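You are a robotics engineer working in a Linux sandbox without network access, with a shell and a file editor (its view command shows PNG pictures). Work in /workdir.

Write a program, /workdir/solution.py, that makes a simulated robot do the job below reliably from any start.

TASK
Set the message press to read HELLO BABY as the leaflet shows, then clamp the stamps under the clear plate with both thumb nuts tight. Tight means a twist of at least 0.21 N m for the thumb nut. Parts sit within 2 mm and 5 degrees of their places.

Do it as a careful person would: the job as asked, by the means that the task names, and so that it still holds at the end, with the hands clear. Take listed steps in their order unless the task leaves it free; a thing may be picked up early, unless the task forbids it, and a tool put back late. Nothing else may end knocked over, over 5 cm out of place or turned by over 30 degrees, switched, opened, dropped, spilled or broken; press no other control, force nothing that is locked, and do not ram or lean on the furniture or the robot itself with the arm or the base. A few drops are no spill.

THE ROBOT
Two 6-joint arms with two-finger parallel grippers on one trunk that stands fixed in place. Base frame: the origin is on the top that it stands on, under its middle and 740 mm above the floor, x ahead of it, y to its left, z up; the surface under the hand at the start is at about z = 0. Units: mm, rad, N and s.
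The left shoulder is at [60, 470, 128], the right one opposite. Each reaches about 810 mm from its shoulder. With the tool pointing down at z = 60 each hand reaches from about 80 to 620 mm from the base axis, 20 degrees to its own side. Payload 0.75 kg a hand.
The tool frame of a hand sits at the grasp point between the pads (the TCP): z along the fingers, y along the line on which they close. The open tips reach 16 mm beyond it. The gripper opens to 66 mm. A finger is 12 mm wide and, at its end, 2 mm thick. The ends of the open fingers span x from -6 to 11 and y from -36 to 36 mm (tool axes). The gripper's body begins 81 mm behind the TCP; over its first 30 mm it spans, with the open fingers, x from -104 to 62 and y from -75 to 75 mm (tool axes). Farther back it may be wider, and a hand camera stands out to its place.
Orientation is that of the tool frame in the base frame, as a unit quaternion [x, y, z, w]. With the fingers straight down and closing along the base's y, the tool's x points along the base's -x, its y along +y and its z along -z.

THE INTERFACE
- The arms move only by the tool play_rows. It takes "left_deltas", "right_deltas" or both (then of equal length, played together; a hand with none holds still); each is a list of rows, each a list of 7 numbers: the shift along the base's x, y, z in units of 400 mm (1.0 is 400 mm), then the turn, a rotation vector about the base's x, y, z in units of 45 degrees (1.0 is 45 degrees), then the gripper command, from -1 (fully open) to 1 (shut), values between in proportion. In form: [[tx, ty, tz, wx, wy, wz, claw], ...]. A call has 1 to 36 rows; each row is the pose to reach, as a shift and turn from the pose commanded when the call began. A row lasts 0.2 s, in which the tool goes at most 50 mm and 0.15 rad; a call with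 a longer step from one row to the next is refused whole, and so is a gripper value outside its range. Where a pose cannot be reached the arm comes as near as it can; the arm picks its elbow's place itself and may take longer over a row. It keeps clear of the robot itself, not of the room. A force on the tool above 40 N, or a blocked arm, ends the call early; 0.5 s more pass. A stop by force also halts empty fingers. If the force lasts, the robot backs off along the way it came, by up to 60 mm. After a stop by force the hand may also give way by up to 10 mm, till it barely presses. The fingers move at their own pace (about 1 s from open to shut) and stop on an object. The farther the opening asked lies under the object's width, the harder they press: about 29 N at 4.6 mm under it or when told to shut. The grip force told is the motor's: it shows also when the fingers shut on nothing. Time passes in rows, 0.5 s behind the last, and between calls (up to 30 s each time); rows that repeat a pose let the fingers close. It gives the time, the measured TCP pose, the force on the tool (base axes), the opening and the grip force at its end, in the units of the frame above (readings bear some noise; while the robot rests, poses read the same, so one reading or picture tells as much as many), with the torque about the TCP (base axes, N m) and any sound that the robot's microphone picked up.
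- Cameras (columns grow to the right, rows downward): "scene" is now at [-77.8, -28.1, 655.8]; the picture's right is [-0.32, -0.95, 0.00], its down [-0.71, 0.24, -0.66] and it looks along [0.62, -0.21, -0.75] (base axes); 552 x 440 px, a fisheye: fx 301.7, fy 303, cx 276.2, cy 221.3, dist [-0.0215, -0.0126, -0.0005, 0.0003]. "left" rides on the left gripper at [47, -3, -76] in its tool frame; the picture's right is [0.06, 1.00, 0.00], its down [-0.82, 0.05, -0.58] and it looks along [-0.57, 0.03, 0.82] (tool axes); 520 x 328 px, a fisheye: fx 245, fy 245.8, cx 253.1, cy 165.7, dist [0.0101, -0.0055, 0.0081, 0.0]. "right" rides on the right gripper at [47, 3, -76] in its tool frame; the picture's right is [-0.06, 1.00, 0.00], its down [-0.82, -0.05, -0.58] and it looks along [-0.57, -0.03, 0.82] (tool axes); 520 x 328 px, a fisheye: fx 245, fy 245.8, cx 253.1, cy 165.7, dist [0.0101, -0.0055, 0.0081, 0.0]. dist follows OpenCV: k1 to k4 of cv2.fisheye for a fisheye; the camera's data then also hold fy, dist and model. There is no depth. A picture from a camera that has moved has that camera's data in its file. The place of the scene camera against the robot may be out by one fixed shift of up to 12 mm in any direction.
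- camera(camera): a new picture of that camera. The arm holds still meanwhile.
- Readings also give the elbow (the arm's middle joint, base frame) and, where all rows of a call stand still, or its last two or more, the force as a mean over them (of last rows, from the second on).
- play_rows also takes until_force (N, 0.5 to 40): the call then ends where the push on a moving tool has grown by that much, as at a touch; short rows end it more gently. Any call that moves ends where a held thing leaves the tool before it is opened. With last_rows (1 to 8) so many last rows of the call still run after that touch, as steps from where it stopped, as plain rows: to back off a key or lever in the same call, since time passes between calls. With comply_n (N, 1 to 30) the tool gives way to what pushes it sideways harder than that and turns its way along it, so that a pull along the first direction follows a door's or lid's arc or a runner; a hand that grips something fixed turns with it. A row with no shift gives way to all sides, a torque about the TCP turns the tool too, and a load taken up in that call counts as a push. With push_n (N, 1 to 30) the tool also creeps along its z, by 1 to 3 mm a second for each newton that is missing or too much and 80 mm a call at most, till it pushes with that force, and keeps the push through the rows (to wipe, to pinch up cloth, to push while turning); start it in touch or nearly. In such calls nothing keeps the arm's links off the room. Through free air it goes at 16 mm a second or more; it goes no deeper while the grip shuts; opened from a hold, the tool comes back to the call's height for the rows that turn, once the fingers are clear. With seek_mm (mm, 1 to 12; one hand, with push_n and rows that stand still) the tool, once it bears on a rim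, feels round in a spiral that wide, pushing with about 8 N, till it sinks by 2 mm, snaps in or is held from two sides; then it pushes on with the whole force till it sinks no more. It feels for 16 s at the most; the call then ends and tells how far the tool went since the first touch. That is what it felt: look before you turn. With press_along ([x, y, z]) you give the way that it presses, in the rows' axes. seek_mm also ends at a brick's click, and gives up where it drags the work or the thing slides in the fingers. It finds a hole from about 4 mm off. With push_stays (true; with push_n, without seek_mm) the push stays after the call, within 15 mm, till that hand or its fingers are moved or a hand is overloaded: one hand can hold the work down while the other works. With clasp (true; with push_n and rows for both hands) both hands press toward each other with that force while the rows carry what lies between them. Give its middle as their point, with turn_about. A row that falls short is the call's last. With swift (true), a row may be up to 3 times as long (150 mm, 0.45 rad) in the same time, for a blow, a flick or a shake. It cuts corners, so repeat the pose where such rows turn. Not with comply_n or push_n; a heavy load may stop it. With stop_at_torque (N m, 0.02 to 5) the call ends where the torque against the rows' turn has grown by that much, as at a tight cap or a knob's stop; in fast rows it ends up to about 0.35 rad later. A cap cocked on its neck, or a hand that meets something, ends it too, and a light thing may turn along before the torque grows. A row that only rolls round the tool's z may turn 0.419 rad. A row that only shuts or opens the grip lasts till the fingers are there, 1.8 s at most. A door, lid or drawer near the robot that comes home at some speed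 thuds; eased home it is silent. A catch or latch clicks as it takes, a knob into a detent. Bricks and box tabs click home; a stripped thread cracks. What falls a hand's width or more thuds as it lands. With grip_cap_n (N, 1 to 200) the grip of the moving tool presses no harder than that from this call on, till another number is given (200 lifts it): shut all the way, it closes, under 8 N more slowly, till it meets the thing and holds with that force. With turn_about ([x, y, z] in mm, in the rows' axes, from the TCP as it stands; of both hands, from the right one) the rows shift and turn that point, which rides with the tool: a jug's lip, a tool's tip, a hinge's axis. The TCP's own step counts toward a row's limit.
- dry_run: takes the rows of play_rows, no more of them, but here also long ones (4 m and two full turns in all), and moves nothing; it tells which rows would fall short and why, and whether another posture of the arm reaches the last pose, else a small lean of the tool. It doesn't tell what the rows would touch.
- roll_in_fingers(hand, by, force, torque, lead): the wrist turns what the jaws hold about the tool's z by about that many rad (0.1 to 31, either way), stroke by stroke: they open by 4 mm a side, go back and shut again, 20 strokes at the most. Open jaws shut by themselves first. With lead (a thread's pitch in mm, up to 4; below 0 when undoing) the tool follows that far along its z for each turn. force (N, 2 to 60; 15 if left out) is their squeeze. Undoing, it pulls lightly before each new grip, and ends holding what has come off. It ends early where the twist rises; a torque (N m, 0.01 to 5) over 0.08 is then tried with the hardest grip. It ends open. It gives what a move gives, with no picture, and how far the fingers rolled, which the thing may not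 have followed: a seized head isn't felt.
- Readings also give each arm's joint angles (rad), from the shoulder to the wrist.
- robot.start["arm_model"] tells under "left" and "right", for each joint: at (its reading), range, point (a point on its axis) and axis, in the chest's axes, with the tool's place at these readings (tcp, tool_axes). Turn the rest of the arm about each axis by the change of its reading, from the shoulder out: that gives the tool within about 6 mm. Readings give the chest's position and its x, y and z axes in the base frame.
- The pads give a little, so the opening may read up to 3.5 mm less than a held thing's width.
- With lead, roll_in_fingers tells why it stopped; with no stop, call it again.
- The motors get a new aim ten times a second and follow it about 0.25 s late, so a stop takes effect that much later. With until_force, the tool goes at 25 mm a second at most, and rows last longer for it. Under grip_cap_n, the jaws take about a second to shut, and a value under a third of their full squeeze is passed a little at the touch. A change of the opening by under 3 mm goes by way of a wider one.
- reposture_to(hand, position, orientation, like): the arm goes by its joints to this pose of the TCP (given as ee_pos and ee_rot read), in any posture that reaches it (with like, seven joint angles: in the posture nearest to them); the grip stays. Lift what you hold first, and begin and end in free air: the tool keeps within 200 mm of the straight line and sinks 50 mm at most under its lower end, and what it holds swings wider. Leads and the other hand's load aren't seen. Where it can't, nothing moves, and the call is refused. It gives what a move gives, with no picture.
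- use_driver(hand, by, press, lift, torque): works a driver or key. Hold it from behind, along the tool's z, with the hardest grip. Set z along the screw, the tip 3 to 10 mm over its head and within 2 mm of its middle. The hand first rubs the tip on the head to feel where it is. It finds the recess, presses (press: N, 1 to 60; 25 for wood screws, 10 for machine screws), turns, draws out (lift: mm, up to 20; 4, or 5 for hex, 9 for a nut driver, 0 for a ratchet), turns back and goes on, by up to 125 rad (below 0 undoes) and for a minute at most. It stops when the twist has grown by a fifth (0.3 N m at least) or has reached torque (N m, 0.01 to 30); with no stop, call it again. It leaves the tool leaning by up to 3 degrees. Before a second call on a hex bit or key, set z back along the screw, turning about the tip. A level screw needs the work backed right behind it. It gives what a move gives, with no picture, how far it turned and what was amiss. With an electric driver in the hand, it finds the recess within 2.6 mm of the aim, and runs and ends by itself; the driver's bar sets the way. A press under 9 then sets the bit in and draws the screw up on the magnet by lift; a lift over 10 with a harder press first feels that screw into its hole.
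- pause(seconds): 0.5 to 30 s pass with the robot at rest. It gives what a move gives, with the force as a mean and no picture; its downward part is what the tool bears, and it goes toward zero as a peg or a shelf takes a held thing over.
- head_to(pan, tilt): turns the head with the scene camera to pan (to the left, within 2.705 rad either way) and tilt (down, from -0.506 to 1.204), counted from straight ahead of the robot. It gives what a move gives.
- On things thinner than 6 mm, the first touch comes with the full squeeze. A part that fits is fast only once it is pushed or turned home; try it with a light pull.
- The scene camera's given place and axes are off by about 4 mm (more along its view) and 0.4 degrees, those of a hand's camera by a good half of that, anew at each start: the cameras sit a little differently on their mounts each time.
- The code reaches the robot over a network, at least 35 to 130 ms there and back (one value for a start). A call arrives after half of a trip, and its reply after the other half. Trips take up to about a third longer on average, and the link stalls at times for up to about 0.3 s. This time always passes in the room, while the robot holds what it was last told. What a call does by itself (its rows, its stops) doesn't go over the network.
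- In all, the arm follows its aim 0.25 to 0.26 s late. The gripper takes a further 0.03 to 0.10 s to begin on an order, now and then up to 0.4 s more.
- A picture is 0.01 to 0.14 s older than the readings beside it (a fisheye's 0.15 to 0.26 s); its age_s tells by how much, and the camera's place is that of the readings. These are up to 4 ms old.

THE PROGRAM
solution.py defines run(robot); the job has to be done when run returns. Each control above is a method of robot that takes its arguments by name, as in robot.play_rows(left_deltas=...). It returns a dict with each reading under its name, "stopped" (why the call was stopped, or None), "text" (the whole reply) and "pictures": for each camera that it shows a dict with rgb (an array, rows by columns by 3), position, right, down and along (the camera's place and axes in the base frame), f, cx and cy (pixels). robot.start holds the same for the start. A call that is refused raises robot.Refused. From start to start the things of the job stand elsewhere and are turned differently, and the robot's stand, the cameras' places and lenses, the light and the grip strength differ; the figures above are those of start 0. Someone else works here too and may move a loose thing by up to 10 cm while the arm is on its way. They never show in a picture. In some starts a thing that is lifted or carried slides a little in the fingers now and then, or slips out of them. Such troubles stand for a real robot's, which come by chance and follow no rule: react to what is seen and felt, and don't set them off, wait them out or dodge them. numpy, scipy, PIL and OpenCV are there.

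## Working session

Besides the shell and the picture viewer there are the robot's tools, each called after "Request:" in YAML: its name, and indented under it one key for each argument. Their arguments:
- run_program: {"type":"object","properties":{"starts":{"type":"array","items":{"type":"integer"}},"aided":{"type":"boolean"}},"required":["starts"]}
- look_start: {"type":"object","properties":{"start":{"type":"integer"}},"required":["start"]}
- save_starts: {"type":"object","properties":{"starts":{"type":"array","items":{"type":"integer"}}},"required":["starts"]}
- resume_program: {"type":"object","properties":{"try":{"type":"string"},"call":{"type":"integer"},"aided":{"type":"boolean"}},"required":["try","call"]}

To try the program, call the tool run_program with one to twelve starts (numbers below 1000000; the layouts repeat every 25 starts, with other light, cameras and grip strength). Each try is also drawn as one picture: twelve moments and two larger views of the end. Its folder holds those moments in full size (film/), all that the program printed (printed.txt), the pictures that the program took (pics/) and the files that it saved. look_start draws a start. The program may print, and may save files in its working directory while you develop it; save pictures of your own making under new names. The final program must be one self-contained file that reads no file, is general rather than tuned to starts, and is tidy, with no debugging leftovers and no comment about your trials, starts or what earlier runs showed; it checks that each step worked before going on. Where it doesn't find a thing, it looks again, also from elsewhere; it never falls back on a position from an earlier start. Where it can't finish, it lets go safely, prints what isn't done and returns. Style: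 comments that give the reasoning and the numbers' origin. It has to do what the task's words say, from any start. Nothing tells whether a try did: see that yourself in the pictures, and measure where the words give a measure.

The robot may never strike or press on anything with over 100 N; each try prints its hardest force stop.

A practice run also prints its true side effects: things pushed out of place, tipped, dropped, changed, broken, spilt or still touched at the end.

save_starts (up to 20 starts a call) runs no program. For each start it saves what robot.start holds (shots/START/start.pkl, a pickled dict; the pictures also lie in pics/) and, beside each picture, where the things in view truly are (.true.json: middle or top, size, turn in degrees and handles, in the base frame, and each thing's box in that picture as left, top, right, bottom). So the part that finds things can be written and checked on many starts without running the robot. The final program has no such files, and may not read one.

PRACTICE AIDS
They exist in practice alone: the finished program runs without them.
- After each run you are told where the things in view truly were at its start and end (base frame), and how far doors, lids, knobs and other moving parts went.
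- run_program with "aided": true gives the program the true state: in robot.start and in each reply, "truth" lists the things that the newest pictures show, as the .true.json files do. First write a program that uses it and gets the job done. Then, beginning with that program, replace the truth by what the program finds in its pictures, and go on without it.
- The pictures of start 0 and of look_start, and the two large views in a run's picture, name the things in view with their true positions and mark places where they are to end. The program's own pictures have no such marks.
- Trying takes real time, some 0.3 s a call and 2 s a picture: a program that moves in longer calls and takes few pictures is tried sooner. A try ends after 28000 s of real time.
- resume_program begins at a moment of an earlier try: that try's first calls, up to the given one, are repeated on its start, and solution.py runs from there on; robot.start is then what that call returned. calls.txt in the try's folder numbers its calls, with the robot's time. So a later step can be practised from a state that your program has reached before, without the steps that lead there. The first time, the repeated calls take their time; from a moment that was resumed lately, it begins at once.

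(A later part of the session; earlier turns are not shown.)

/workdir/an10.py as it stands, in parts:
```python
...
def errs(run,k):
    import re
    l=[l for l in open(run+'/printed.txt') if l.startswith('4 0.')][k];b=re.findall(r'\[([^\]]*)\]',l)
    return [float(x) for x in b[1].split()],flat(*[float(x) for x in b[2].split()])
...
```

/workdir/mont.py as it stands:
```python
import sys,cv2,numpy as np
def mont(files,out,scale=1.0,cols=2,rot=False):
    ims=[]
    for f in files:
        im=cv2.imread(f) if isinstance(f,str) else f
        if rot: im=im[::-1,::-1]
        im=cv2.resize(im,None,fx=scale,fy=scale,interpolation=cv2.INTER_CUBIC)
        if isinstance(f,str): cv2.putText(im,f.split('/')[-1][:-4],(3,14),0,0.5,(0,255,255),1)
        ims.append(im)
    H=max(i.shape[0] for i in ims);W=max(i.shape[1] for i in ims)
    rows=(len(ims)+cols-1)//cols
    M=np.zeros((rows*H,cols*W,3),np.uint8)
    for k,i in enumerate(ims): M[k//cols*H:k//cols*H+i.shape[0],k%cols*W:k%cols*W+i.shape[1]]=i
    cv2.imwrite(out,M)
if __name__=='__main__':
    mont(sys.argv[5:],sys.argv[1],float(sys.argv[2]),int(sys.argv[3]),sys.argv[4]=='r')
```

```bash
cd /workdir; cat x_perch.py; tail -120 runs/038_start141/notes.txt | head -150; python vw.py 038_start141 0.9 3 41 42 43 44 45 46 47 48 49
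```

```text
def run(robot):
    """dev: lets each nut go once on the tip of its stud, to practise the recovery"""
    R,_,save=devrun.install(globals(),robot);job=None
    rng=np.random.default_rng();done=set()
    start=Job.start_thread
    def start2(self,arm):
        at=arm.load.placed
        if at in done: return start(self,arm)
        done.add(at)
        up=raised(arm.pose,arm.held_up+6.5);a=rng.uniform(0,6.28);r=rng.uniform(1.5,2.8)
        arm.go(up,touching=True);arm.go(pose((r*math.cos(a),r*math.sin(a),-1))@up,touching=True)
        v=arm.look();there=inverse(self.sight_press(arm,v))@v.pose@inverse(arm.mount)@arm.held
        note("PERCHED",there[:3,3]);print("(perched",np.round(there[:3,3],1),")")
    Job.start_thread=start2
    try:
        job=devrun.restore(globals(),R)
        if job is None: job=Job(R)
        else: job.prepare=job.take_inventory=lambda:True;job.set_message=lambda:True
        try:
            job.work();print("DONE")
        except Unfinished as reason:
            print("not done:",reason)
        job.leave()
    finally: save(job)
[c340 v96 t1125]   upright L L 0.62 0.34 0.33
[c340 v96 t1125]   upright L L 0.62 0.33 0.55
[c340 v96 t1125] measure stamp None
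[c340 v96 t1125] measure nut None
[c342 v97 t1128]   upright L L 0.61 0.36 0.25
[c342 v97 t1128]   upright L L 0.6 0.38 0.38
[c342 v97 t1128] measure stamp None
[c342 v97 t1128] measure nut None
[c342 v97 t1128] MOVE nut [197.09  -6.81  44.69] left 0.02 41.4 True [186.57 -16.56]
[c345 v98 t1134]   nut 0.55 12.87
[c345 v98 t1134] measure nut [  -3.38    0.12   -0.31 -222.24   63.17  222.26]
[c345 v98 t1134] checkpoint 659
[c345 v98 t1134] MOVE nut [193.87  -7.84  44.39] left 0.59 41.4 True [186.57 -16.56]
[c348 v99 t1138]   nut 0.48 17.98
[c348 v99 t1138] measure nut None
[c348 v99 t1138] TROUBLE the nut is no longer where it was
[c350 v99 t1141] checkpoint 664
[c352 v100 t1143] stock [('stamp', [662.0, 376.0], 0.027), ('stamp', [666.0, -194.0], 0.021), ('stamp', [-80.0, 72.0], 0.025), ('stamp', [180.0, -50.0], 0.027), ('stamp', [240.0, 18.0], 0.027), ('stamp', [178.0, 182.0], 0.024), ('stamp', [126.0, -52.0], 0.022), ('stamp', [190.0, -28.0], 0.021), ('stamp', [132.0, 122.0], 0.024), ('stamp', [130.0, 20.0], 0.024), ('stamp', [248.0, -50.0], 0.022), ('stamp', [56.0, -36.0], 0.02), ('stamp', [258.0, -76.0], 0.02), ('stamp', [240.0, 42.0], 0.036)]
[c354 v101 t1146]   upright L L 0.63 0.46 0.17
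[c354 v101 t1146]   upright L L 0.62 0.45 0.38
[c354 v101 t1146] measure stamp None
[c354 v101 t1146] measure nut None
[c356 v102 t1148]   nut 0.63 13.19
[c356 v102 t1148] measure nut [   0.94   -0.83    2.39 -220.13  -69.65 -251.17]
[c356 v102 t1148] MOVE nut [194.94  -6.83  45.89] left 0.62 41.4 True [186.57 -16.56]
[c359 v103 t1152]   nut 0.49 18.42
[c359 v103 t1152] measure nut None
[c359 v103 t1152] TROUBLE the nut is no longer where it was
[c361 v103 t1155] checkpoint 675
[c363 v104 t1157] stock [('stamp', [662.0, 376.0], 0.027), ('stamp', [666.0, -194.0], 0.021), ('stamp', [-80.0, 72.0], 0.025), ('stamp', [180.0, -50.0], 0.027), ('stamp', [240.0, 18.0], 0.027), ('stamp', [178.0, 182.0], 0.024), ('stamp', [126.0, -52.0], 0.022), ('stamp', [190.0, -28.0], 0.021), ('stamp', [132.0, 122.0], 0.024), ('stamp', [130.0, 20.0], 0.024), ('stamp', [248.0, -50.0], 0.022), ('stamp', [56.0, -36.0], 0.02), ('stamp', [258.0, -76.0], 0.02)]
[c365 v105 t1159]   nut 0.63 13.7
[c365 v105 t1159] measure nut [   0.59   -1.69    2.63 -226.68  -78.37 -259.72]
[c365 v105 t1159] MOVE nut [194.59  -7.69  46.13] left 0.67 41.4 True [186.57 -16.56]
[c368 v106 t1163]   nut 0.49 18.08
[c368 v106 t1163] measure nut None
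[c368 v106 t1163] TROUBLE the nut is no longer where it was
[c370 v106 t1166] checkpoint 684
[c372 v107 t1168] stock [('stamp', [662.0, 376.0], 0.027), ('stamp', [666.0, -194.0], 0.021), ('stamp', [-80.0, 72.0], 0.025), ('stamp', [180.0, -50.0], 0.027), ('stamp', [240.0, 18.0], 0.027), ('stamp', [178.0, 182.0], 0.024), ('stamp', [126.0, -52.0], 0.022), ('stamp', [190.0, -28.0], 0.021), ('stamp', [132.0, 122.0], 0.024), ('stamp', [130.0, 20.0], 0.024), ('stamp', [248.0, -50.0], 0.022), ('stamp', [56.0, -36.0], 0.02), ('stamp', [258.0, -76.0], 0.02), ('stamp', [240.0, 42.0], 0.037), ('stamp', [132.0, 40.0], 0.022)]
[c374 v108 t1171]   upright L L 0.61 0.48 0.23
[c374 v108 t1171]   upright L L 0.61 0.48 0.45
[c374 v108 t1171] measure stamp None
[c374 v108 t1171] measure nut None
[c376 v109 t1173]   nut 0.62 12.7
[c376 v109 t1173] measure nut [   0.86   -1.17    2.05 -210.62  -70.71 -252.64]
[c376 v109 t1173] MOVE nut [194.86  -7.17  45.55] left 0.57 41.4 True [186.57 -16.56]
[c379 v110 t1177]   nut 0.5 17.58
[c379 v110 t1177] measure nut None
[c379 v110 t1177] TROUBLE the nut is no longer where it was
[c381 v110 t1180] checkpoint 695
[c383 v111 t1182] stock [('stamp', [662.0, 376.0], 0.027), ('stamp', [666.0, -194.0], 0.021), ('stamp', [-80.0, 72.0], 0.025), ('stamp', [180.0, -50.0], 0.027), ('stamp', [240.0, 18.0], 0.027), ('stamp', [178.0, 182.0], 0.024), ('stamp', [126.0, -52.0], 0.022), ('stamp', [190.0, -28.0], 0.021), ('stamp', [132.0, 122.0], 0.024), ('stamp', [130.0, 20.0], 0.024), ('stamp', [248.0, -50.0], 0.022), ('stamp', [56.0, -36.0], 0.02), ('stamp', [258.0, -76.0], 0.02), ('stamp', [132.0, 40.0], 0.022), ('stamp', [240.0, 42.0], 0.038)]
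[c385 v112 t1185]   upright L L 0.57 0.49 0.13
[c385 v112 t1185]   upright L L 0.57 0.5 0.26
[c385 v112 t1185] measure stamp None
[c385 v112 t1185] measure nut None
[c387 v113 t1187]   nut 0.62 13.42
[c387 v113 t1187] measure nut [   0.25   -1.35    2.1  -223.94  -71.13 -259.67]
[c387 v113 t1187] MOVE nut [194.25  -7.35  45.6 ] left 0.64 41.4 True [186.57 -16.56]
[c390 v114 t1191]   nut 0.49 18.23
[c390 v114 t1191] measure nut None
[c390 v114 t1191] TROUBLE the nut is no longer where it was
[c392 v114 t1194] checkpoint 706
[c394 v115 t1196] stock [('stamp', [662.0, 376.0], 0.027), ('stamp', [666.0, -194.0], 0.021), ('stamp', [-80.0, 72.0], 0.025), ('stamp', [180.0, -50.0], 0.027), ('stamp', [240.0, 18.0], 0.027), ('stamp', [178.0, 182.0], 0.024), ('stamp', [126.0, -52.0], 0.022), ('stamp', [190.0, -28.0], 0.021), ('stamp', [132.0, 122.0], 0.024), ('stamp', [130.0, 20.0], 0.024), ('stamp', [248.0, -50.0], 0.022), ('stamp', [56.0, -36.0], 0.02), ('stamp', [258.0, -76.0], 0.02), ('stamp', [132.0, 40.0], 0.022), ('stamp', [242.0, 40.0], 0.037)]
[c397 v116 t1200]   upright L L 0.63 0.28 0.59
[c397 v116 t1200]   upright L L 0.6 0.26 0.76
[c397 v116 t1200] measure stamp None
[c397 v116 t1200] measure nut None
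[c399 v117 t1203]   nut 0.66 12.55
[c399 v117 t1203] measure nut [   0.95   -1.24    1.38 -192.03  107.94 -367.87]
[c399 v117 t1203] MOVE nut [194.95  -7.24  44.88] left 0.58 41.4 True [186.57 -16.56]
[c402 v118 t1208]   nut 0.56 19.63
[c402 v118 t1208] measure nut [   0.4    -1.56   -0.86 -134.36 -168.1   178.88]
[c402 v118 t1208] checkpoint 716
[c402 v118 t1208] MOVE nut [194.65  -8.96  44.34] left 1.52 41.4 True [186.57 -16.56]
[c405 v119 t1212]   nut 0.47 21.84
[c405 v119 t1212] measure nut None
[c405 v119 t1212] TROUBLE the nut is no longer where it was
[c407 v119 t1215] checkpoint 721
[c409 v120 t1217] stock [('stamp', [662.0, 376.0], 0.027), ('stamp', [666.0, -194.0], 0.021), ('stamp', [-80.0, 72.0], 0.025), ('stamp', [180.0, -50.0], 0.027), ('stamp', [240.0, 18.0], 0.027), ('stamp', [178.0, 182.0], 0.024), ('stamp', [126.0, -52.0], 0.022), ('stamp', [190.0, -28.0], 0.021), ('stamp', [132.0, 122.0], 0.024), ('stamp', [130.0, 20.0], 0.024), ('stamp', [248.0, -50.0], 0.022), ('stamp', [56.0, -36.0], 0.02), ('stamp', [258.0, -76.0], 0.02), ('stamp', [132.0, 40.0], 0.022)]
[c411 v121 t1219]   nut 0.61 13.04
[c411 v121 t1219] measure nut [   0.56   -1.3     2.05 -215.46  -75.3  -273.33]
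[c411 v121 t1219] MOVE nut [194.56  -7.3   45.55] left 0.61 41.4 True [186.57 -16.56]
[c414 v122 t1223]   nut 0.49 17.82
[c414 v122 t1223] measure nut None
[c414 v122 t1223] TROUBLE the nut is no longer where it was
[c416 v122 t1226] checkpoint 730
[c418 v123 t1228] stock [('stamp', [662.0, 376.0], 0.027), ('stamp', [666.0, -194.0], 0.021), ('stamp', [-80.0, 72.0], 0.025), ('stamp', [180.0, -50.0], 0.027), ('stamp', [240.0, 18.0], 0.027), ('stamp', [178.0, 182.0], 0.024), ('stamp', [126.0, -52.0], 0.022), ('stamp', [190.0, -28.0], 0.021), ('stamp', [132.0, 122.0], 0.024), ('stamp', [130.0, 20.0], 0.024), ('stamp', [248.0, -50.0], 0.022), ('stamp', [56.0, -36.0], 0.02), ('stamp', [258.0, -76.0], 0.02), ('stamp', [132.0, 40.0], 0.022), ('stamp', [240.0, 40.0], 0.036)]
[c420 v124 t1231]   upright V V 0.54 0.34 0.11
[c420 v124 t1231]   upright V V 0.45 0.32 0.18
[c420 v124 t1231] measure stamp None
[c420 v124 t1231] measure nut None
[c422 v125 t1233]   nut 0.61 12.92
[c422 v125 t1233] measure nut [   0.74   -1.11    2.3  -216.46  -65.76 -279.03]
[c422 v125 t1233] MOVE nut [194.74  -7.11  45.8 ] left 0.6 41.4 True [186.57 -16.56]
[c425 v126 t1237]   nut 0.5 18.05
[c425 v126 t1237] measure nut None
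[c425 v126 t1237] TROUBLE the nut is no longer where it was
[c427 v126 t1240] checkpoint 741
[c429 v127 t1242] stock [('stamp', [662.0, 376.0], 0.027), ('stamp', [666.0, -194.0], 0.021), ('stamp', [-80.0, 72.0], 0.025), ('stamp', [180.0, -50.0], 0.027), ('stamp', [240.0, 18.0], 0.027), ('stamp', [178.0, 182.0], 0.024), ('stamp', [126.0, -52.0], 0.022), ('stamp', [190.0, -28.0], 0.021), ('stamp', [132.0, 122.0], 0.024), ('stamp', [130.0, 20.0], 0.024), ('stamp', [248.0, -50.0], 0.022), ('stamp', [56.0, -36.0], 0.02), ('stamp', [258.0, -76.0], 0.02), ('stamp', [132.0, 40.0], 0.022)]
[c431 v128 t1244]   nut 0.61 13.35
[c431 v128 t1244] measure nut [   0.42   -1.28    1.77 -221.42  -75.11 -278.34]
[c431 v128 t1244] MOVE nut [194.42  -7.28  45.27] left 0.64 41.4 True [186.57 -16.56]
[c434 v129 t1248]   nut 0.5 17.88
[c434 v129 t1248] measure nut None
[c434 v129 t1248] TROUBLE the nut is no longer where it was
[c436 v129 t1251] checkpoint 750
[c438 v130 t1253] stock [('stamp', [662.0, 376.0], 0.027), ('stamp', [666.0, -194.0], 0.021), ('stamp', [-80.0, 72.0], 0.025), ('stamp', [180.0, -50.0], 0.027), ('stamp', [240.0, 18.0], 0.027), ('stamp', [178.0, 182.0], 0.024), ('stamp', [126.0, -52.0], 0.022), ('stamp', [190.0, -28.0], 0.021), ('stamp', [132.0, 122.0], 0.024), ('stamp', [130.0, 20.0], 0.024), ('stamp', [248.0, -50.0], 0.022), ('stamp', [56.0, -36.0], 0.02), ('stamp', [258.0, -76.0], 0.02), ('stamp', [132.0, 40.0], 0.022)]
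[c440 v131 t1255]   nut 0.62 12.98
[c440 v131 t1255] measure nut [   0.72   -0.91    2.74 -216.24  -69.55 -264.31]
[c440 v131 t1255] MOVE nut [194.72  -6.91  46.24] left 0.6 41.4 True [186.57 -16.56]
[c443 v132 t1259]   nut 0.51 18.14
[c443 v132 t1259] measure nut None
[c443 v132 t1259] TROUBLE the nut is no longer where it was
[c445 v132 t1262] checkpoint 759
[c447 v133 t1264] stock [('stamp', [662.0, 376.0], 0.027), ('stamp', [666.0, -194.0], 0.021), ('stamp', [-80.0, 72.0], 0.025), ('stamp', [180.0, -50.0], 0.027), ('stamp', [240.0, 18.0], 0.027), ('stamp', [178.0, 182.0], 0.024), ('stamp', [126.0, -52.0], 0.022), ('stamp', [190.0, -28.0], 0.021), ('stamp', [132.0, 122.0], 0.024), ('stamp', [130.0, 20.0], 0.024), ('stamp', [248.0, -50.0], 0.022), ('stamp', [56.0, -36.0], 0.02), ('stamp', [258.0, -76.0], 0.02), ('stamp', [132.0, 40.0], 0.022), ('stamp', [240.0, 46.0], 0.034)]
[c449 v134 t1267]   nut 0.63 13.18
[c449 v134 t1267] measure nut [   0.35   -0.87    1.85 -216.54  -79.81 -280.25]
[c449 v134 t1267] MOVE nut [194.35  -6.87  45.35] left 0.62 41.4 True [186.57 -16.56]
[c452 v135 t1271]   nut 0.5 18.09
[c452 v135 t1271] measure nut None
[c452 v135 t1271] TROUBLE the nut is no longer where it was
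```

View /workdir/v/a.png

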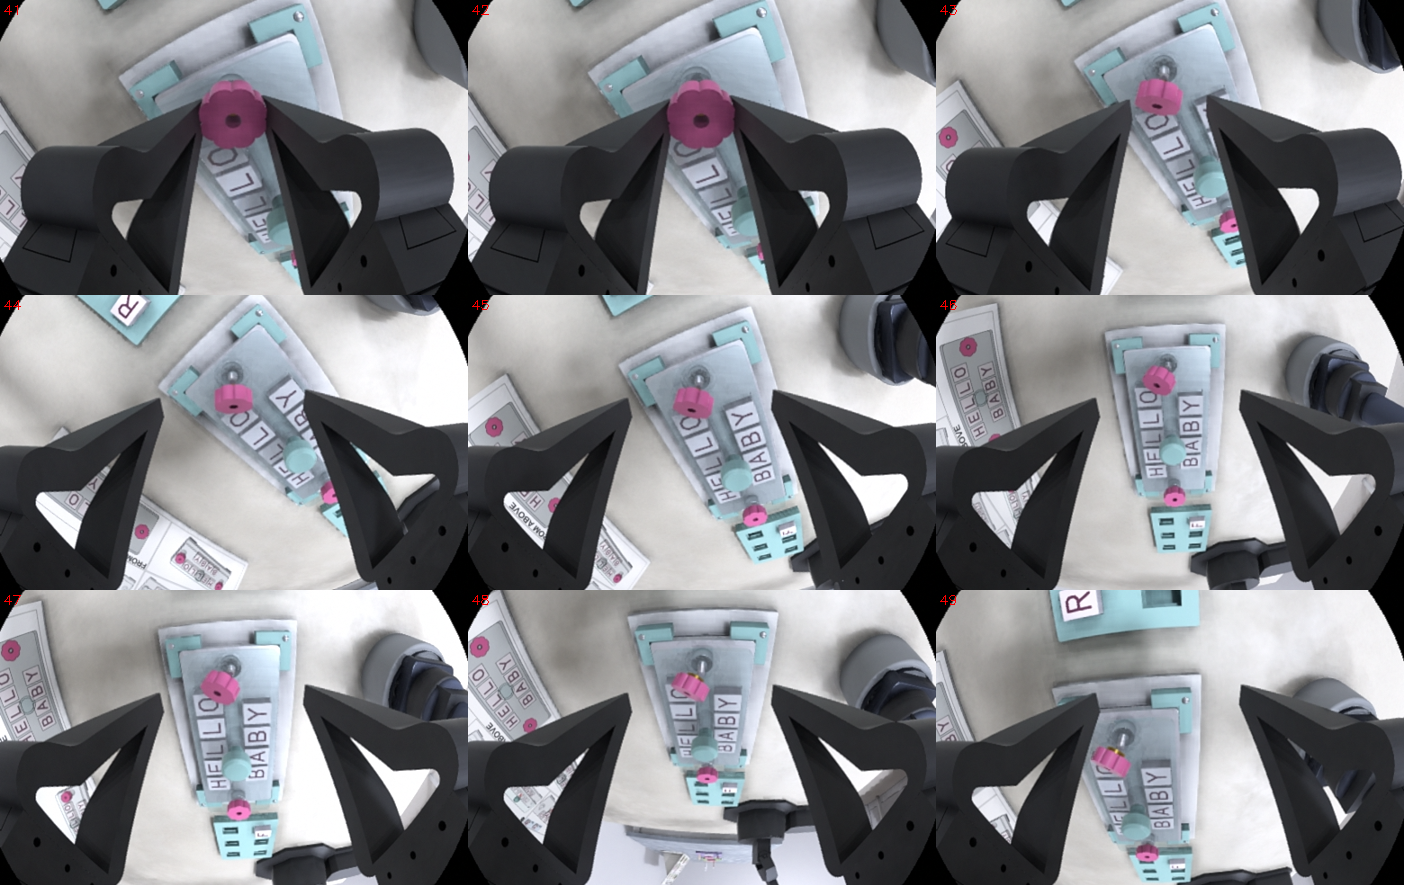

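```bash
cd /workdir; ls runs | wc -l; for d in runs/*; do if [ -f $d/printed.txt ]; then grep -H -iE "slipped|left the|leaves|was stopped|too deep|not seen" $d/printed.txt | sed 's/runs\///; s/\/printed.txt//' ; fi; done | awk -F: '{k=$1": "$2 $3; c[k]++} END{for(k in c) print k, c[k]}' | sort | tail -80
```

```text
161
010_start53: turned 7 t 222.1 roll -0.01 p [251.01 -81.78  62.57] F [-2.2, -4.3, 0.3] M [-0.06, 0.06, -0.06] w 0.0 0.0 ['stopped in row 10 (right hand) the held thing left the tool; the commanded pose is now the measured one'] 1
010_start78: turned 5 t 231.0 roll 2.812 p [242.18 -45.5   67.71] F [1.2, 3.0, -2.8] M [0.16, -0.06, -0.1] w 0.0 18.7 ['stopped in row 17 (right hand) the held thing left the tool; the commanded pose is now the measured one'] 1
010_start7:     raise Trouble(f"the {self.name} arm was stopped {self.reply['stopped'] or 'out of reach'}") 1
010_start7: core.Trouble the right arm was stopped 1
015_start26: the right arm was stopped stopped in row 4 (right hand) 1
015_start44: the left arm was stopped stopped in row 5 (left hand) 1
016_start33: the right arm was stopped stopped in row 10 (right hand) 1
016_start36: the left arm was stopped out of reach 1
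016_start41: the left arm was stopped out of reach 6
017_start41: the left arm was stopped out of reach 2
017_start45: the right arm was stopped stopped in row 10 (right hand) 1
017_start47: the right arm was stopped stopped in row 10 (right hand) 1
017_start47: the stamp A lies too deep in the fingers 1
017_start49: the stamp H lies too deep in the fingers 1
018_start61: the left arm was stopped out of reach 1
018_start61: the right arm was stopped out of reach 2
018_start66: the left arm was stopped out of reach 2
018_start70: the stamp O lies too deep in the fingers 1
018_start72: the stamp A lies too deep in the fingers 1
019_start50: the right arm was stopped stopped in row 9 (right hand) 1
019_start51: the arm was stopped the held thing left 3
019_start51: the stamp A lies too deep in the fingers 1
019_start52: the arm was stopped the held thing left 2
019_start54: the arm was stopped the held thing left 3
019_start54: the stamp B lies too deep in the fingers 1
019_start55: the arm was stopped the held thing left 3
019_start55: the stamp L lies too deep in the fingers 1
019_start56: the arm was stopped the held thing left 1
019_start57: the arm was stopped the held thing left 3
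019_start62: the arm was stopped the held thing left 3
019_start62: the nut is not seen in its place 5
019_start63: the arm was stopped the held thing left 1
019_start64: the arm was stopped the held thing left 3
019_start64: the right arm was stopped stopped in row 10 (right hand) 1
020_start102: the left arm was stopped stopped in row 10 (left hand) 1
020_start107: the right arm was stopped stopped in row 10 (right hand) 1
020_start111: the left arm was stopped out of reach 1
021_start50: the arm was stopped the held thing left 2
021_start50: the stamp L is not seen in its place 1
021_start51: the arm was stopped the held thing left 1
021_start51: the right arm was stopped out of reach 3
021_start52: the arm was stopped the held thing left 1
021_start54: the arm was stopped the held thing left 4
021_start56: the arm was stopped the held thing left 1
021_start57: the arm was stopped the held thing left 1
021_start62: the arm was stopped the held thing left 1
021_start63: the arm was stopped the held thing left 1
021_start64: the arm was stopped the held thing left 4
025_start116: the left arm was stopped out of reach 2
026_start131: the arm was stopped the held thing left 4
026_start132: the arm was stopped the held thing left 1
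026_start133: the arm was stopped the held thing left 2
026_start134: the arm was stopped the held thing left 3
026_start134: the left arm was stopped stopped in row 8 (left hand) 1
026_start135: the arm was stopped the held thing left 1
026_start51: the arm was stopped the held thing left 3
026_start56: the arm was stopped the held thing left 1
026_start62: the arm was stopped the held thing left 4
026_start62: the plate has slipped out of the fingers 1
028_start136: the arm was stopped the held thing left 1
028_start136: the left arm was stopped out of reach 1
028_start137: the arm was stopped the held thing left 4
028_start137: the right arm was stopped stopped in row 8 (right hand) 1
028_start139: the arm was stopped the held thing left 4
028_start139: the right arm was stopped stopped in row 10 (right hand) 1
028_start141: the arm was stopped the held thing left 1
028_start141: the left arm was stopped out of reach 2
028_start142: the arm was stopped the held thing left 1
028_start143: the stamp A lies too deep in the fingers 1
028_start145: the right arm was stopped stopped in row 10 (right hand) 1
031_start148: the nut is not seen in its place 1
031_start149: the right arm was stopped stopped in row 10 (right hand) 1
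031_start149: the stamp E lies too deep in the fingers 1
031_start155: the stamp A lies too deep in the fingers 1
038_start141: the nut is not seen in its place 2
```

```bash
cd /workdir; grep -H "stopped in row" runs/0[12]*/printed.txt runs/03*/printed.txt | grep -v "^runs/010" | cut -c1-220; cat x_drop.py; cat src/f_survey.py
```

```text
runs/015_start26/printed.txt:the right arm was stopped: stopped in row 4 (right hand): the torque grew by the amount asked; the commanded pose is now the measured one
runs/015_start44/printed.txt:the left arm was stopped: stopped in row 5 (left hand): the torque grew by the amount asked; the commanded pose is now the measured one
runs/016_start33/printed.txt:the right arm was stopped: stopped in row 10 (right hand): the torque grew by the amount asked; the commanded pose is now the measured one
runs/017_start45/printed.txt:the right arm was stopped: stopped in row 10 (right hand): the torque grew by the amount asked; the commanded pose is now the measured one
runs/017_start47/printed.txt:the right arm was stopped: stopped in row 10 (right hand): the torque grew by the amount asked; the commanded pose is now the measured one
runs/019_start50/printed.txt:the right arm was stopped: stopped in row 9 (right hand): the held thing left the tool; the commanded pose is now the measured one
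runs/019_start64/printed.txt:the right arm was stopped: stopped in row 10 (right hand): the torque grew by the amount asked; the commanded pose is now the measured one
runs/020_start102/printed.txt:the left arm was stopped: stopped in row 10 (left hand): the torque grew by the amount asked; the commanded pose is now the measured one
runs/020_start107/printed.txt:the right arm was stopped: stopped in row 10 (right hand): the torque grew by the amount asked; the commanded pose is now the measured one
runs/026_start134/printed.txt:the left arm was stopped: stopped in row 8 (left hand): the held thing left the tool; the commanded pose is now the measured one
runs/028_start137/printed.txt:the right arm was stopped: stopped in row 8 (right hand): the held thing left the tool; the commanded pose is now the measured one
runs/028_start139/printed.txt:the right arm was stopped: stopped in row 10 (right hand): the torque grew by the amount asked; the commanded pose is now the measured one
runs/028_start145/printed.txt:the right arm was stopped: stopped in row 10 (right hand): the torque grew by the amount asked; the commanded pose is now the measured one
runs/031_start149/printed.txt:the right arm was stopped: stopped in row 10 (right hand): the torque grew by the amount asked; the commanded pose is now the measured one


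def run(robot):
    """dev: opens the fingers in the middle of some carries, to practise the recovery"""
    R,_,save=devrun.install(globals(),robot);job=None
    rng=np.random.default_rng();state=dict(n=0)
    travel=Space.travel
    def travel2(self,p,opening=None):
        arm=self.arm;t=arm.load
        chance={'Stamp':0.0,'Plate':0.6,'Nut':0.0}.get(type(t).__name__,0)
        if t is not None and state['n']<(4 if isinstance(t,Plate) else 2) and rng.random()<chance:
            goal=arm.joints_for(p,0.02)
            if goal is not None:
                state['n']+=1
                leg=self.route(goal,arm.opening)[0];k=max(1,int(len(leg)*rng.uniform(0.1,1.05)))
                arm.follow([arm.q]+leg[:k]);w=arm.opening
                arm.grip(w+12);arm.grip(w+12);
                note("DROPPED",t,arm.pose[:3,3],arm.reply.get('sound'));print("(dropped",t,np.round(arm.pose[:3,3]),")")
                arm.grip(0);arm.lose_track()
                raise Trouble("the arm was stopped: the held thing left")
        return travel(self,p,opening)
    Space.travel=travel2
    try:
        job=devrun.restore(globals(),R)
        if job is None: job=Job(R)
        else: job.prepare=job.take_inventory=lambda:True;state['n']=9
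        try:
            job.work();print("DONE")
        except Unfinished as reason:
            print("not done:",reason)
        job.leave()
    finally: save(job)


# ------------------------------------------------------------------ the table, from the scene camera

CELL = 2.0                                  # mm a cell of the map; the picture resolves about as much
MAP = np.stack(np.meshgrid(np.arange(-200, 760, CELL), np.arange(-660, 660, CELL), indexing="ij"), axis=-1)
SURE = 0.035                                # a patch this pink is most likely a stamp; fainter ones are mostly glare


def tints(rgb, table):
    """Lightness, teal, pink and blue against the table's colour, as log ratios: free of light and colour cast."""
    red, green, blue = np.moveaxis(np.log((rgb + 8) / (table + 8)), -1, 0)
    return (red + green + blue) / 3, green - red, red + blue - 2 * green, blue - red


def matches(layer, parts, yaw):
    """The layer's weighted means over groups of rectangles (x0, x1, y0, y1), laid at each cell with this yaw."""
    reach = max(math.hypot(max(map(abs, r[:2])), max(map(abs, r[2:]))) for _, group in parts for r in group)
    steps = np.arange(-int(reach / CELL) - 1, int(reach / CELL) + 2) * CELL
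    x, y = np.moveaxis(np.stack(np.meshgrid(steps, steps, indexing="ij"), axis=-1) @ rot((0, 0, yaw))[:2, :2], -1, 0)
    kernel = np.zeros(x.shape, np.float32)
    for weight, group in parts:
        inside = np.any([(x > x0) & (x < x1) & (y > y0) & (y < y1) for x0, x1, y0, y1 in group], axis=0)
        kernel += weight * inside / inside.sum()
    return cv2.filter2D(layer.astype(np.float32), -1, kernel, borderType=cv2.BORDER_CONSTANT)


def best_match(layer, parts, yaws, bonus=0.0):
    """The best score of a pattern, and its pose."""
    best = (-np.inf, None)
    for yaw in np.asarray(yaws) * DEG:
        scores = matches(layer, parts, yaw) + bonus
        cell = np.unravel_index(scores.argmax(), scores.shape)
        best = max(best, (scores[cell], flat(*MAP[cell], 0, yaw)), key=lambda found: found[0])
    return best


def mirrored(*rectangles):
    return [(*sorted((a * x0, a * x1)), *sorted((b * y0, b * y1)))
            for x0, x1, y0, y1 in rectangles for a in (1, -1) for b in (1, -1)]


class Survey:
    """What one picture shows, read off maps of the table from straight above."""

    def __init__(self, view):
        self.view = view
        middle = (np.abs(MAP[..., 0] - 230) < 300) & (np.abs(MAP[..., 1]) < 450)
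        pixels = self.pixels(0)
        self.table = np.median(view.sample(view.rgb, pixels)[middle & view.shows(pixels)], axis=0)

    def pixels(self, height):
        return self.view.pixels(np.dstack([MAP, np.full(MAP.shape[:2], float(height))]))

    def maps(self, height):
        pixels = self.pixels(height)
        shown = self.view.shows(pixels)
        return [layer * shown for layer in tints(self.view.sample(self.view.rgb, pixels), self.table)]

    def teal(self, height):
        light, teal, _, _ = self.maps(height)
        return np.clip((teal - 0.08) / 0.1, 0, 1) * (light > -0.7)

    def cover(self, boxes):
        """From here on, what these boxes hide in the picture is left out."""
        mask = np.zeros(self.view.grey.shape, np.uint8)
        shares = np.array(list(itertools.product((-1, 1), np.linspace(-1, 1, 5), np.linspace(-1, 1, 5))))
        for middle, half in boxes:
            outline = self.view.pixels(apply(middle, shares * half))
            cv2.fillConvexPoly(mask, cv2.convexHull(outline.round().astype(np.int32)), 1)
        self.view.covered = self.view.covered | (mask > 0)

    def press(self):
        """The press, by the four teal brackets round its grey deck."""
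        parts = ((1, mirrored((44, 55, 76, 112), (24, 55, 100, 112))),
                 (-1, mirrored((0, 41, 0, 97), (0, 60, 0, 70), (0, 18, 0, 118))))
        score, p = best_match(self.teal(20), parts, range(-45, 46, 3))
        if score < 0.25:
            return None
        guess = inverse(self.view.pose) @ p
        fit = self.view.fit(press_lines(inverse(guess)[:3, 3]), guess, spread((3, 3, 8), (1e-4, 1e-4, 0.03)), (2, 2, 2))
        return self.view.pose @ fit.pose

    def trays(self):
        """The trays are the large teal patches: 104 x 148 mm, less their pockets."""
        count, labels, stats, _ = cv2.connectedComponentsWithStats((self.teal(12) > 0.5).astype(np.uint8))
        found = []
        for label in range(1, count):
            if 7000 < stats[label, cv2.CC_STAT_AREA] * CELL ** 2 < 30000:
                middle, size, angle = cv2.minAreaRect(MAP[labels == label].astype(np.float32))
                found.append(box(flat(*middle, 0, angle * DEG), (-size[0] / 2, -size[1] / 2, 0),
                                 (size[0] / 2, size[1] / 2, 12)))
        return found

    def leaflet(self):
        """The leaflet's lower edge: a step to lighter and bluer paper, 420 mm long, with print behind it."""
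        light, _, _, blue = self.maps(0)
        # Dark places, as the parked hands, are no paper.
        usable = ndimage.minimum_filter(self.view.shows(self.pixels(0)) & (light > -0.8), 7, mode="constant")
        step = sum(np.clip((np.roll(layer, -3, axis=0) - np.roll(layer, 3, axis=0)) / 0.05, -1, 1) / 2
                   for layer in (light, blue))
        grain = np.clip(np.abs(light - cv2.GaussianBlur(light, (0, 0), 3)) / 0.04 - 0.3, 0, 1)
        printed = matches(grain * usable, ((1, [(30, 110, -170, 170)]), (-1, [(-40, -15, -170, 170)])), 0)
        parts = ((1, [(-4, 4, -210, 210)]), (-0.5, [(-4, 4, -294, -214), (-4, 4, 214, 294)]))
        score, p = best_match(step * usable, parts, np.arange(-30, 30.1, 1.5), np.minimum(printed, 0.4))
        return p if score > 0.95 else None

    def plate(self):
        """On the table the plate looks dark, with a teal knob in its middle."""
        dark = np.clip((-self.maps(2)[0] - 0.2) / 0.3, 0, 1)
        knob = matches(self.teal(28), ((1, [(-9, 9, -9, 9)]),), 0)
        parts = ((1, mirrored((0, 38, 30, 98))), (-1, mirrored((42, 54, 0, 110), (0, 54, 102, 114))))
        score, p = best_match(dark, parts, range(0, 180, 4), 0.5 * knob)
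        return p if score > 0.9 else None

    def small_things(self, floor=0):
        """(strength, kind, pose) of each pink patch: a nut is vivid, a stamp faint but for its letter."""
        light, _, pink, _ = self.maps(floor + 17)
        pink = cv2.GaussianBlur(pink * (light > -0.9), (0, 0), 0.8)
        vivid = cv2.GaussianBlur(np.clip(pink, 0, 0.6), (0, 0), 3)
        faint = np.clip(pink, 0, 0.2)
        # Whatever is wider than 60 mm is light or floor, not a thing.
        faint -= cv2.morphologyEx(cv2.GaussianBlur(faint, (0, 0), 2), cv2.MORPH_OPEN, np.ones((30, 30), np.uint8))
        faint = cv2.GaussianBlur(faint, (0, 0), 3.5)
        found = []
        for kind, layer, least, width in (("nut", vivid, 0.33, 26), ("stamp", faint, 0.02, 22)):
            peaks = (layer == ndimage.maximum_filter(layer, 9)) & (layer > least)
            for strength, place in sorted(zip(layer[peaks], map(tuple, MAP[peaks])), reverse=True):
                if all(apart(flat(*place), p) > width for _, _, p in found):
                    found.append((float(strength), kind, flat(*place)))
        return found
```

```bash
cd /workdir; for r in 019_start50 026_start134 028_start137; do echo == $r; grep -n -B6 "stopped in row" runs/$r/notes.txt | cut -c1-200; done; cat src/a_geom.py | sed -n 60,138p; cat z_head.txt z_run.py
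```

```text
== 019_start50
336-[c353 v107 t580] measure plate [-5.2  -4.49 -2.06  4.6  -2.63  2.37]
337-[c355 v108 t581]   plate 0.88
338-[c355 v108 t581] measure plate [ 0.16 -0.9  -2.54 -3.73 -0.48 -1.12]
339-[c357 v108 t584]   lower 1.13 -0.86 3.0
340-[c358 v108 t586] gripped plate 27.0 -2.01
341-[c360 v109 t587]   load 0.91 0.91 [0.76 0.22 0.41 4.09 0.21 3.19] 27.0 [0.91, 0.91, 0.91]
342:[c361 v109 t590] TROUBLE the right arm was stopped: stopped in row 9 (right hand): the held thing left the tool; the commanded pose is now the measured one
== 026_start134
299-[c296 v99 t471]   plate 0.94
300-[c296 v99 t471] measure plate [-1.57 -0.22 -3.77 -3.63  9.86 -3.81]
301-[c298 v99 t474]   lower 2.68 0.64 3.6
302-[c299 v99 t476]   lower -0.46 0.13 2.6
303-[c300 v99 t477] gripped plate 26.7 0.12
304-[c302 v100 t479]   load 0.59 0.59 [-0.05  0.13 -0.93 -2.67 -5.7   4.07] 26.7 [0.59, 0.59, 0.59]
305:[c303 v100 t481] TROUBLE the left arm was stopped: stopped in row 8 (left hand): the held thing left the tool; the commanded pose is now the measured one
== 028_start137
120-[c140 v47 t219]   upright L L 0.94 0.46 0.94
121-[c140 v47 t219] measure stamp L [  0.1   -0.19  -1.84 -11.65  -3.2   29.44]
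122-[c142 v47 t222]   lower 2.54 0.54 2.9
123-[c143 v47 t224]   lower 0.44 0.99 3.6
124-[c144 v47 t225] gripped stamp L 26.3 0.59
125-[c146 v48 t226]   load 0.36 0.91 [  0.5    7.42  -0.37 349.67   8.1  -33.28] 25.6 [0.36, 0.46, 0.91]
126:[c147 v48 t229] TROUBLE the right arm was stopped: stopped in row 8 (right hand): the held thing left the tool; the commanded pose is now the measured one
def hand_down(yaw=0.0):
    """The tool's axes with the fingers straight down."""
    return pose(axes=rot((0, 0, yaw)) @ rot((0, math.pi, 0)))


def raised(p, height):
    return pose((0, 0, height)) @ p


def yaw_of(p):
    return math.atan2(p[1, 0], p[0, 0])


def tilt_of(p):
    return math.acos(np.clip(p[2, 2], -1, 1))


def apart(a, b):
    """Distance on the table between two poses."""
    return float(np.hypot(*(a[:2, 3] - b[:2, 3])))


def wrap(angle):
    return (angle + math.pi) % (2 * math.pi) - math.pi


def unit(vectors):
    return vectors / (np.linalg.norm(vectors, axis=-1, keepdims=True) + 1e-12)


def spread(mm, rad):
    """Information matrix of a pose that is known to these standard deviations."""
    return np.diag(1 / np.r_[np.broadcast_to(mm, 3), np.broadcast_to(rad, 3)] ** 2)


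def box(p, low, high):
    """A box in the frame p, as the pose of its middle and its half sizes."""
    low, high = np.asarray(low, float), np.asarray(high, float)
    return p @ pose((low + high) / 2), (high - low) / 2


def moved(p, boxes):
    return [(p @ middle, half) for middle, half in boxes]


def corners(boxes):
    signs = np.array(list(itertools.product((1, -1), repeat=3)))
    return np.vstack([apply(middle, signs * half) for middle, half in boxes])


def column(p, radius, low, high):
    """An upright cylinder, as the four boxes of an octagon."""
    return [box(p @ flat(0, 0, 0, k * 45 * DEG), (-radius, -0.41 * radius, low), (radius, 0.41 * radius, high))
            for k in range(4)]


def clearance(points, boxes):
    """Least distance of the points from the boxes; below zero inside one."""
    if not boxes:
        return np.inf
    middles, halves = map(np.array, zip(*boxes))
    beyond = np.abs(middles[:, :3, :3].swapaxes(1, 2) @ (np.ascontiguousarray(points.T) - middles[:, :3, 3:]))
    beyond -= halves[..., None]
    deepest = beyond.max(axis=1).min()
    return float(deepest if deepest < 0 else np.sqrt((np.maximum(beyond, 0) ** 2).sum(axis=1).min()))


def hidden(points, boxes):
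    """Which points (camera frame) lie behind one of the boxes."""
    result = np.zeros(len(points), bool)
    for middle, half in boxes:
        eye = -middle[:3, 3] @ middle[:3, :3]
        rays = points @ middle[:3, :3] + 1e-9
        # The box is shrunk a little so that it does not hide its own outline.
        a, b = (0.15 - half - eye) / rays, (half - 0.15 - eye) / rays
        enter, leave = np.minimum(a, b).max(axis=1), np.maximum(a, b).min(axis=1)
        result |= (enter < leave) & (enter < 1) & (leave > 0)
    return result

"""Sets the message press to HELLO BABY and clamps the stamps with the clear plate and both thumb nuts.

The scene camera gives a rough map of the table. Each arm then learns its own errors from pictures of the press,
and every grasp and every insertion is aimed by fitting outline models to a fresh picture of the hand's camera.
"""


def run(robot):
    job = Job(robot)
    try:
        job.work()
        print("The press reads HELLO BABY, and both nuts are tight.")
    except Exception as reason:
        print(f"Not done: {reason}. The steps after that one are not done either.")
    with contextlib.suppress(Unfinished):
        job.persist(job.leave, 3, "the hand is not parked")
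```

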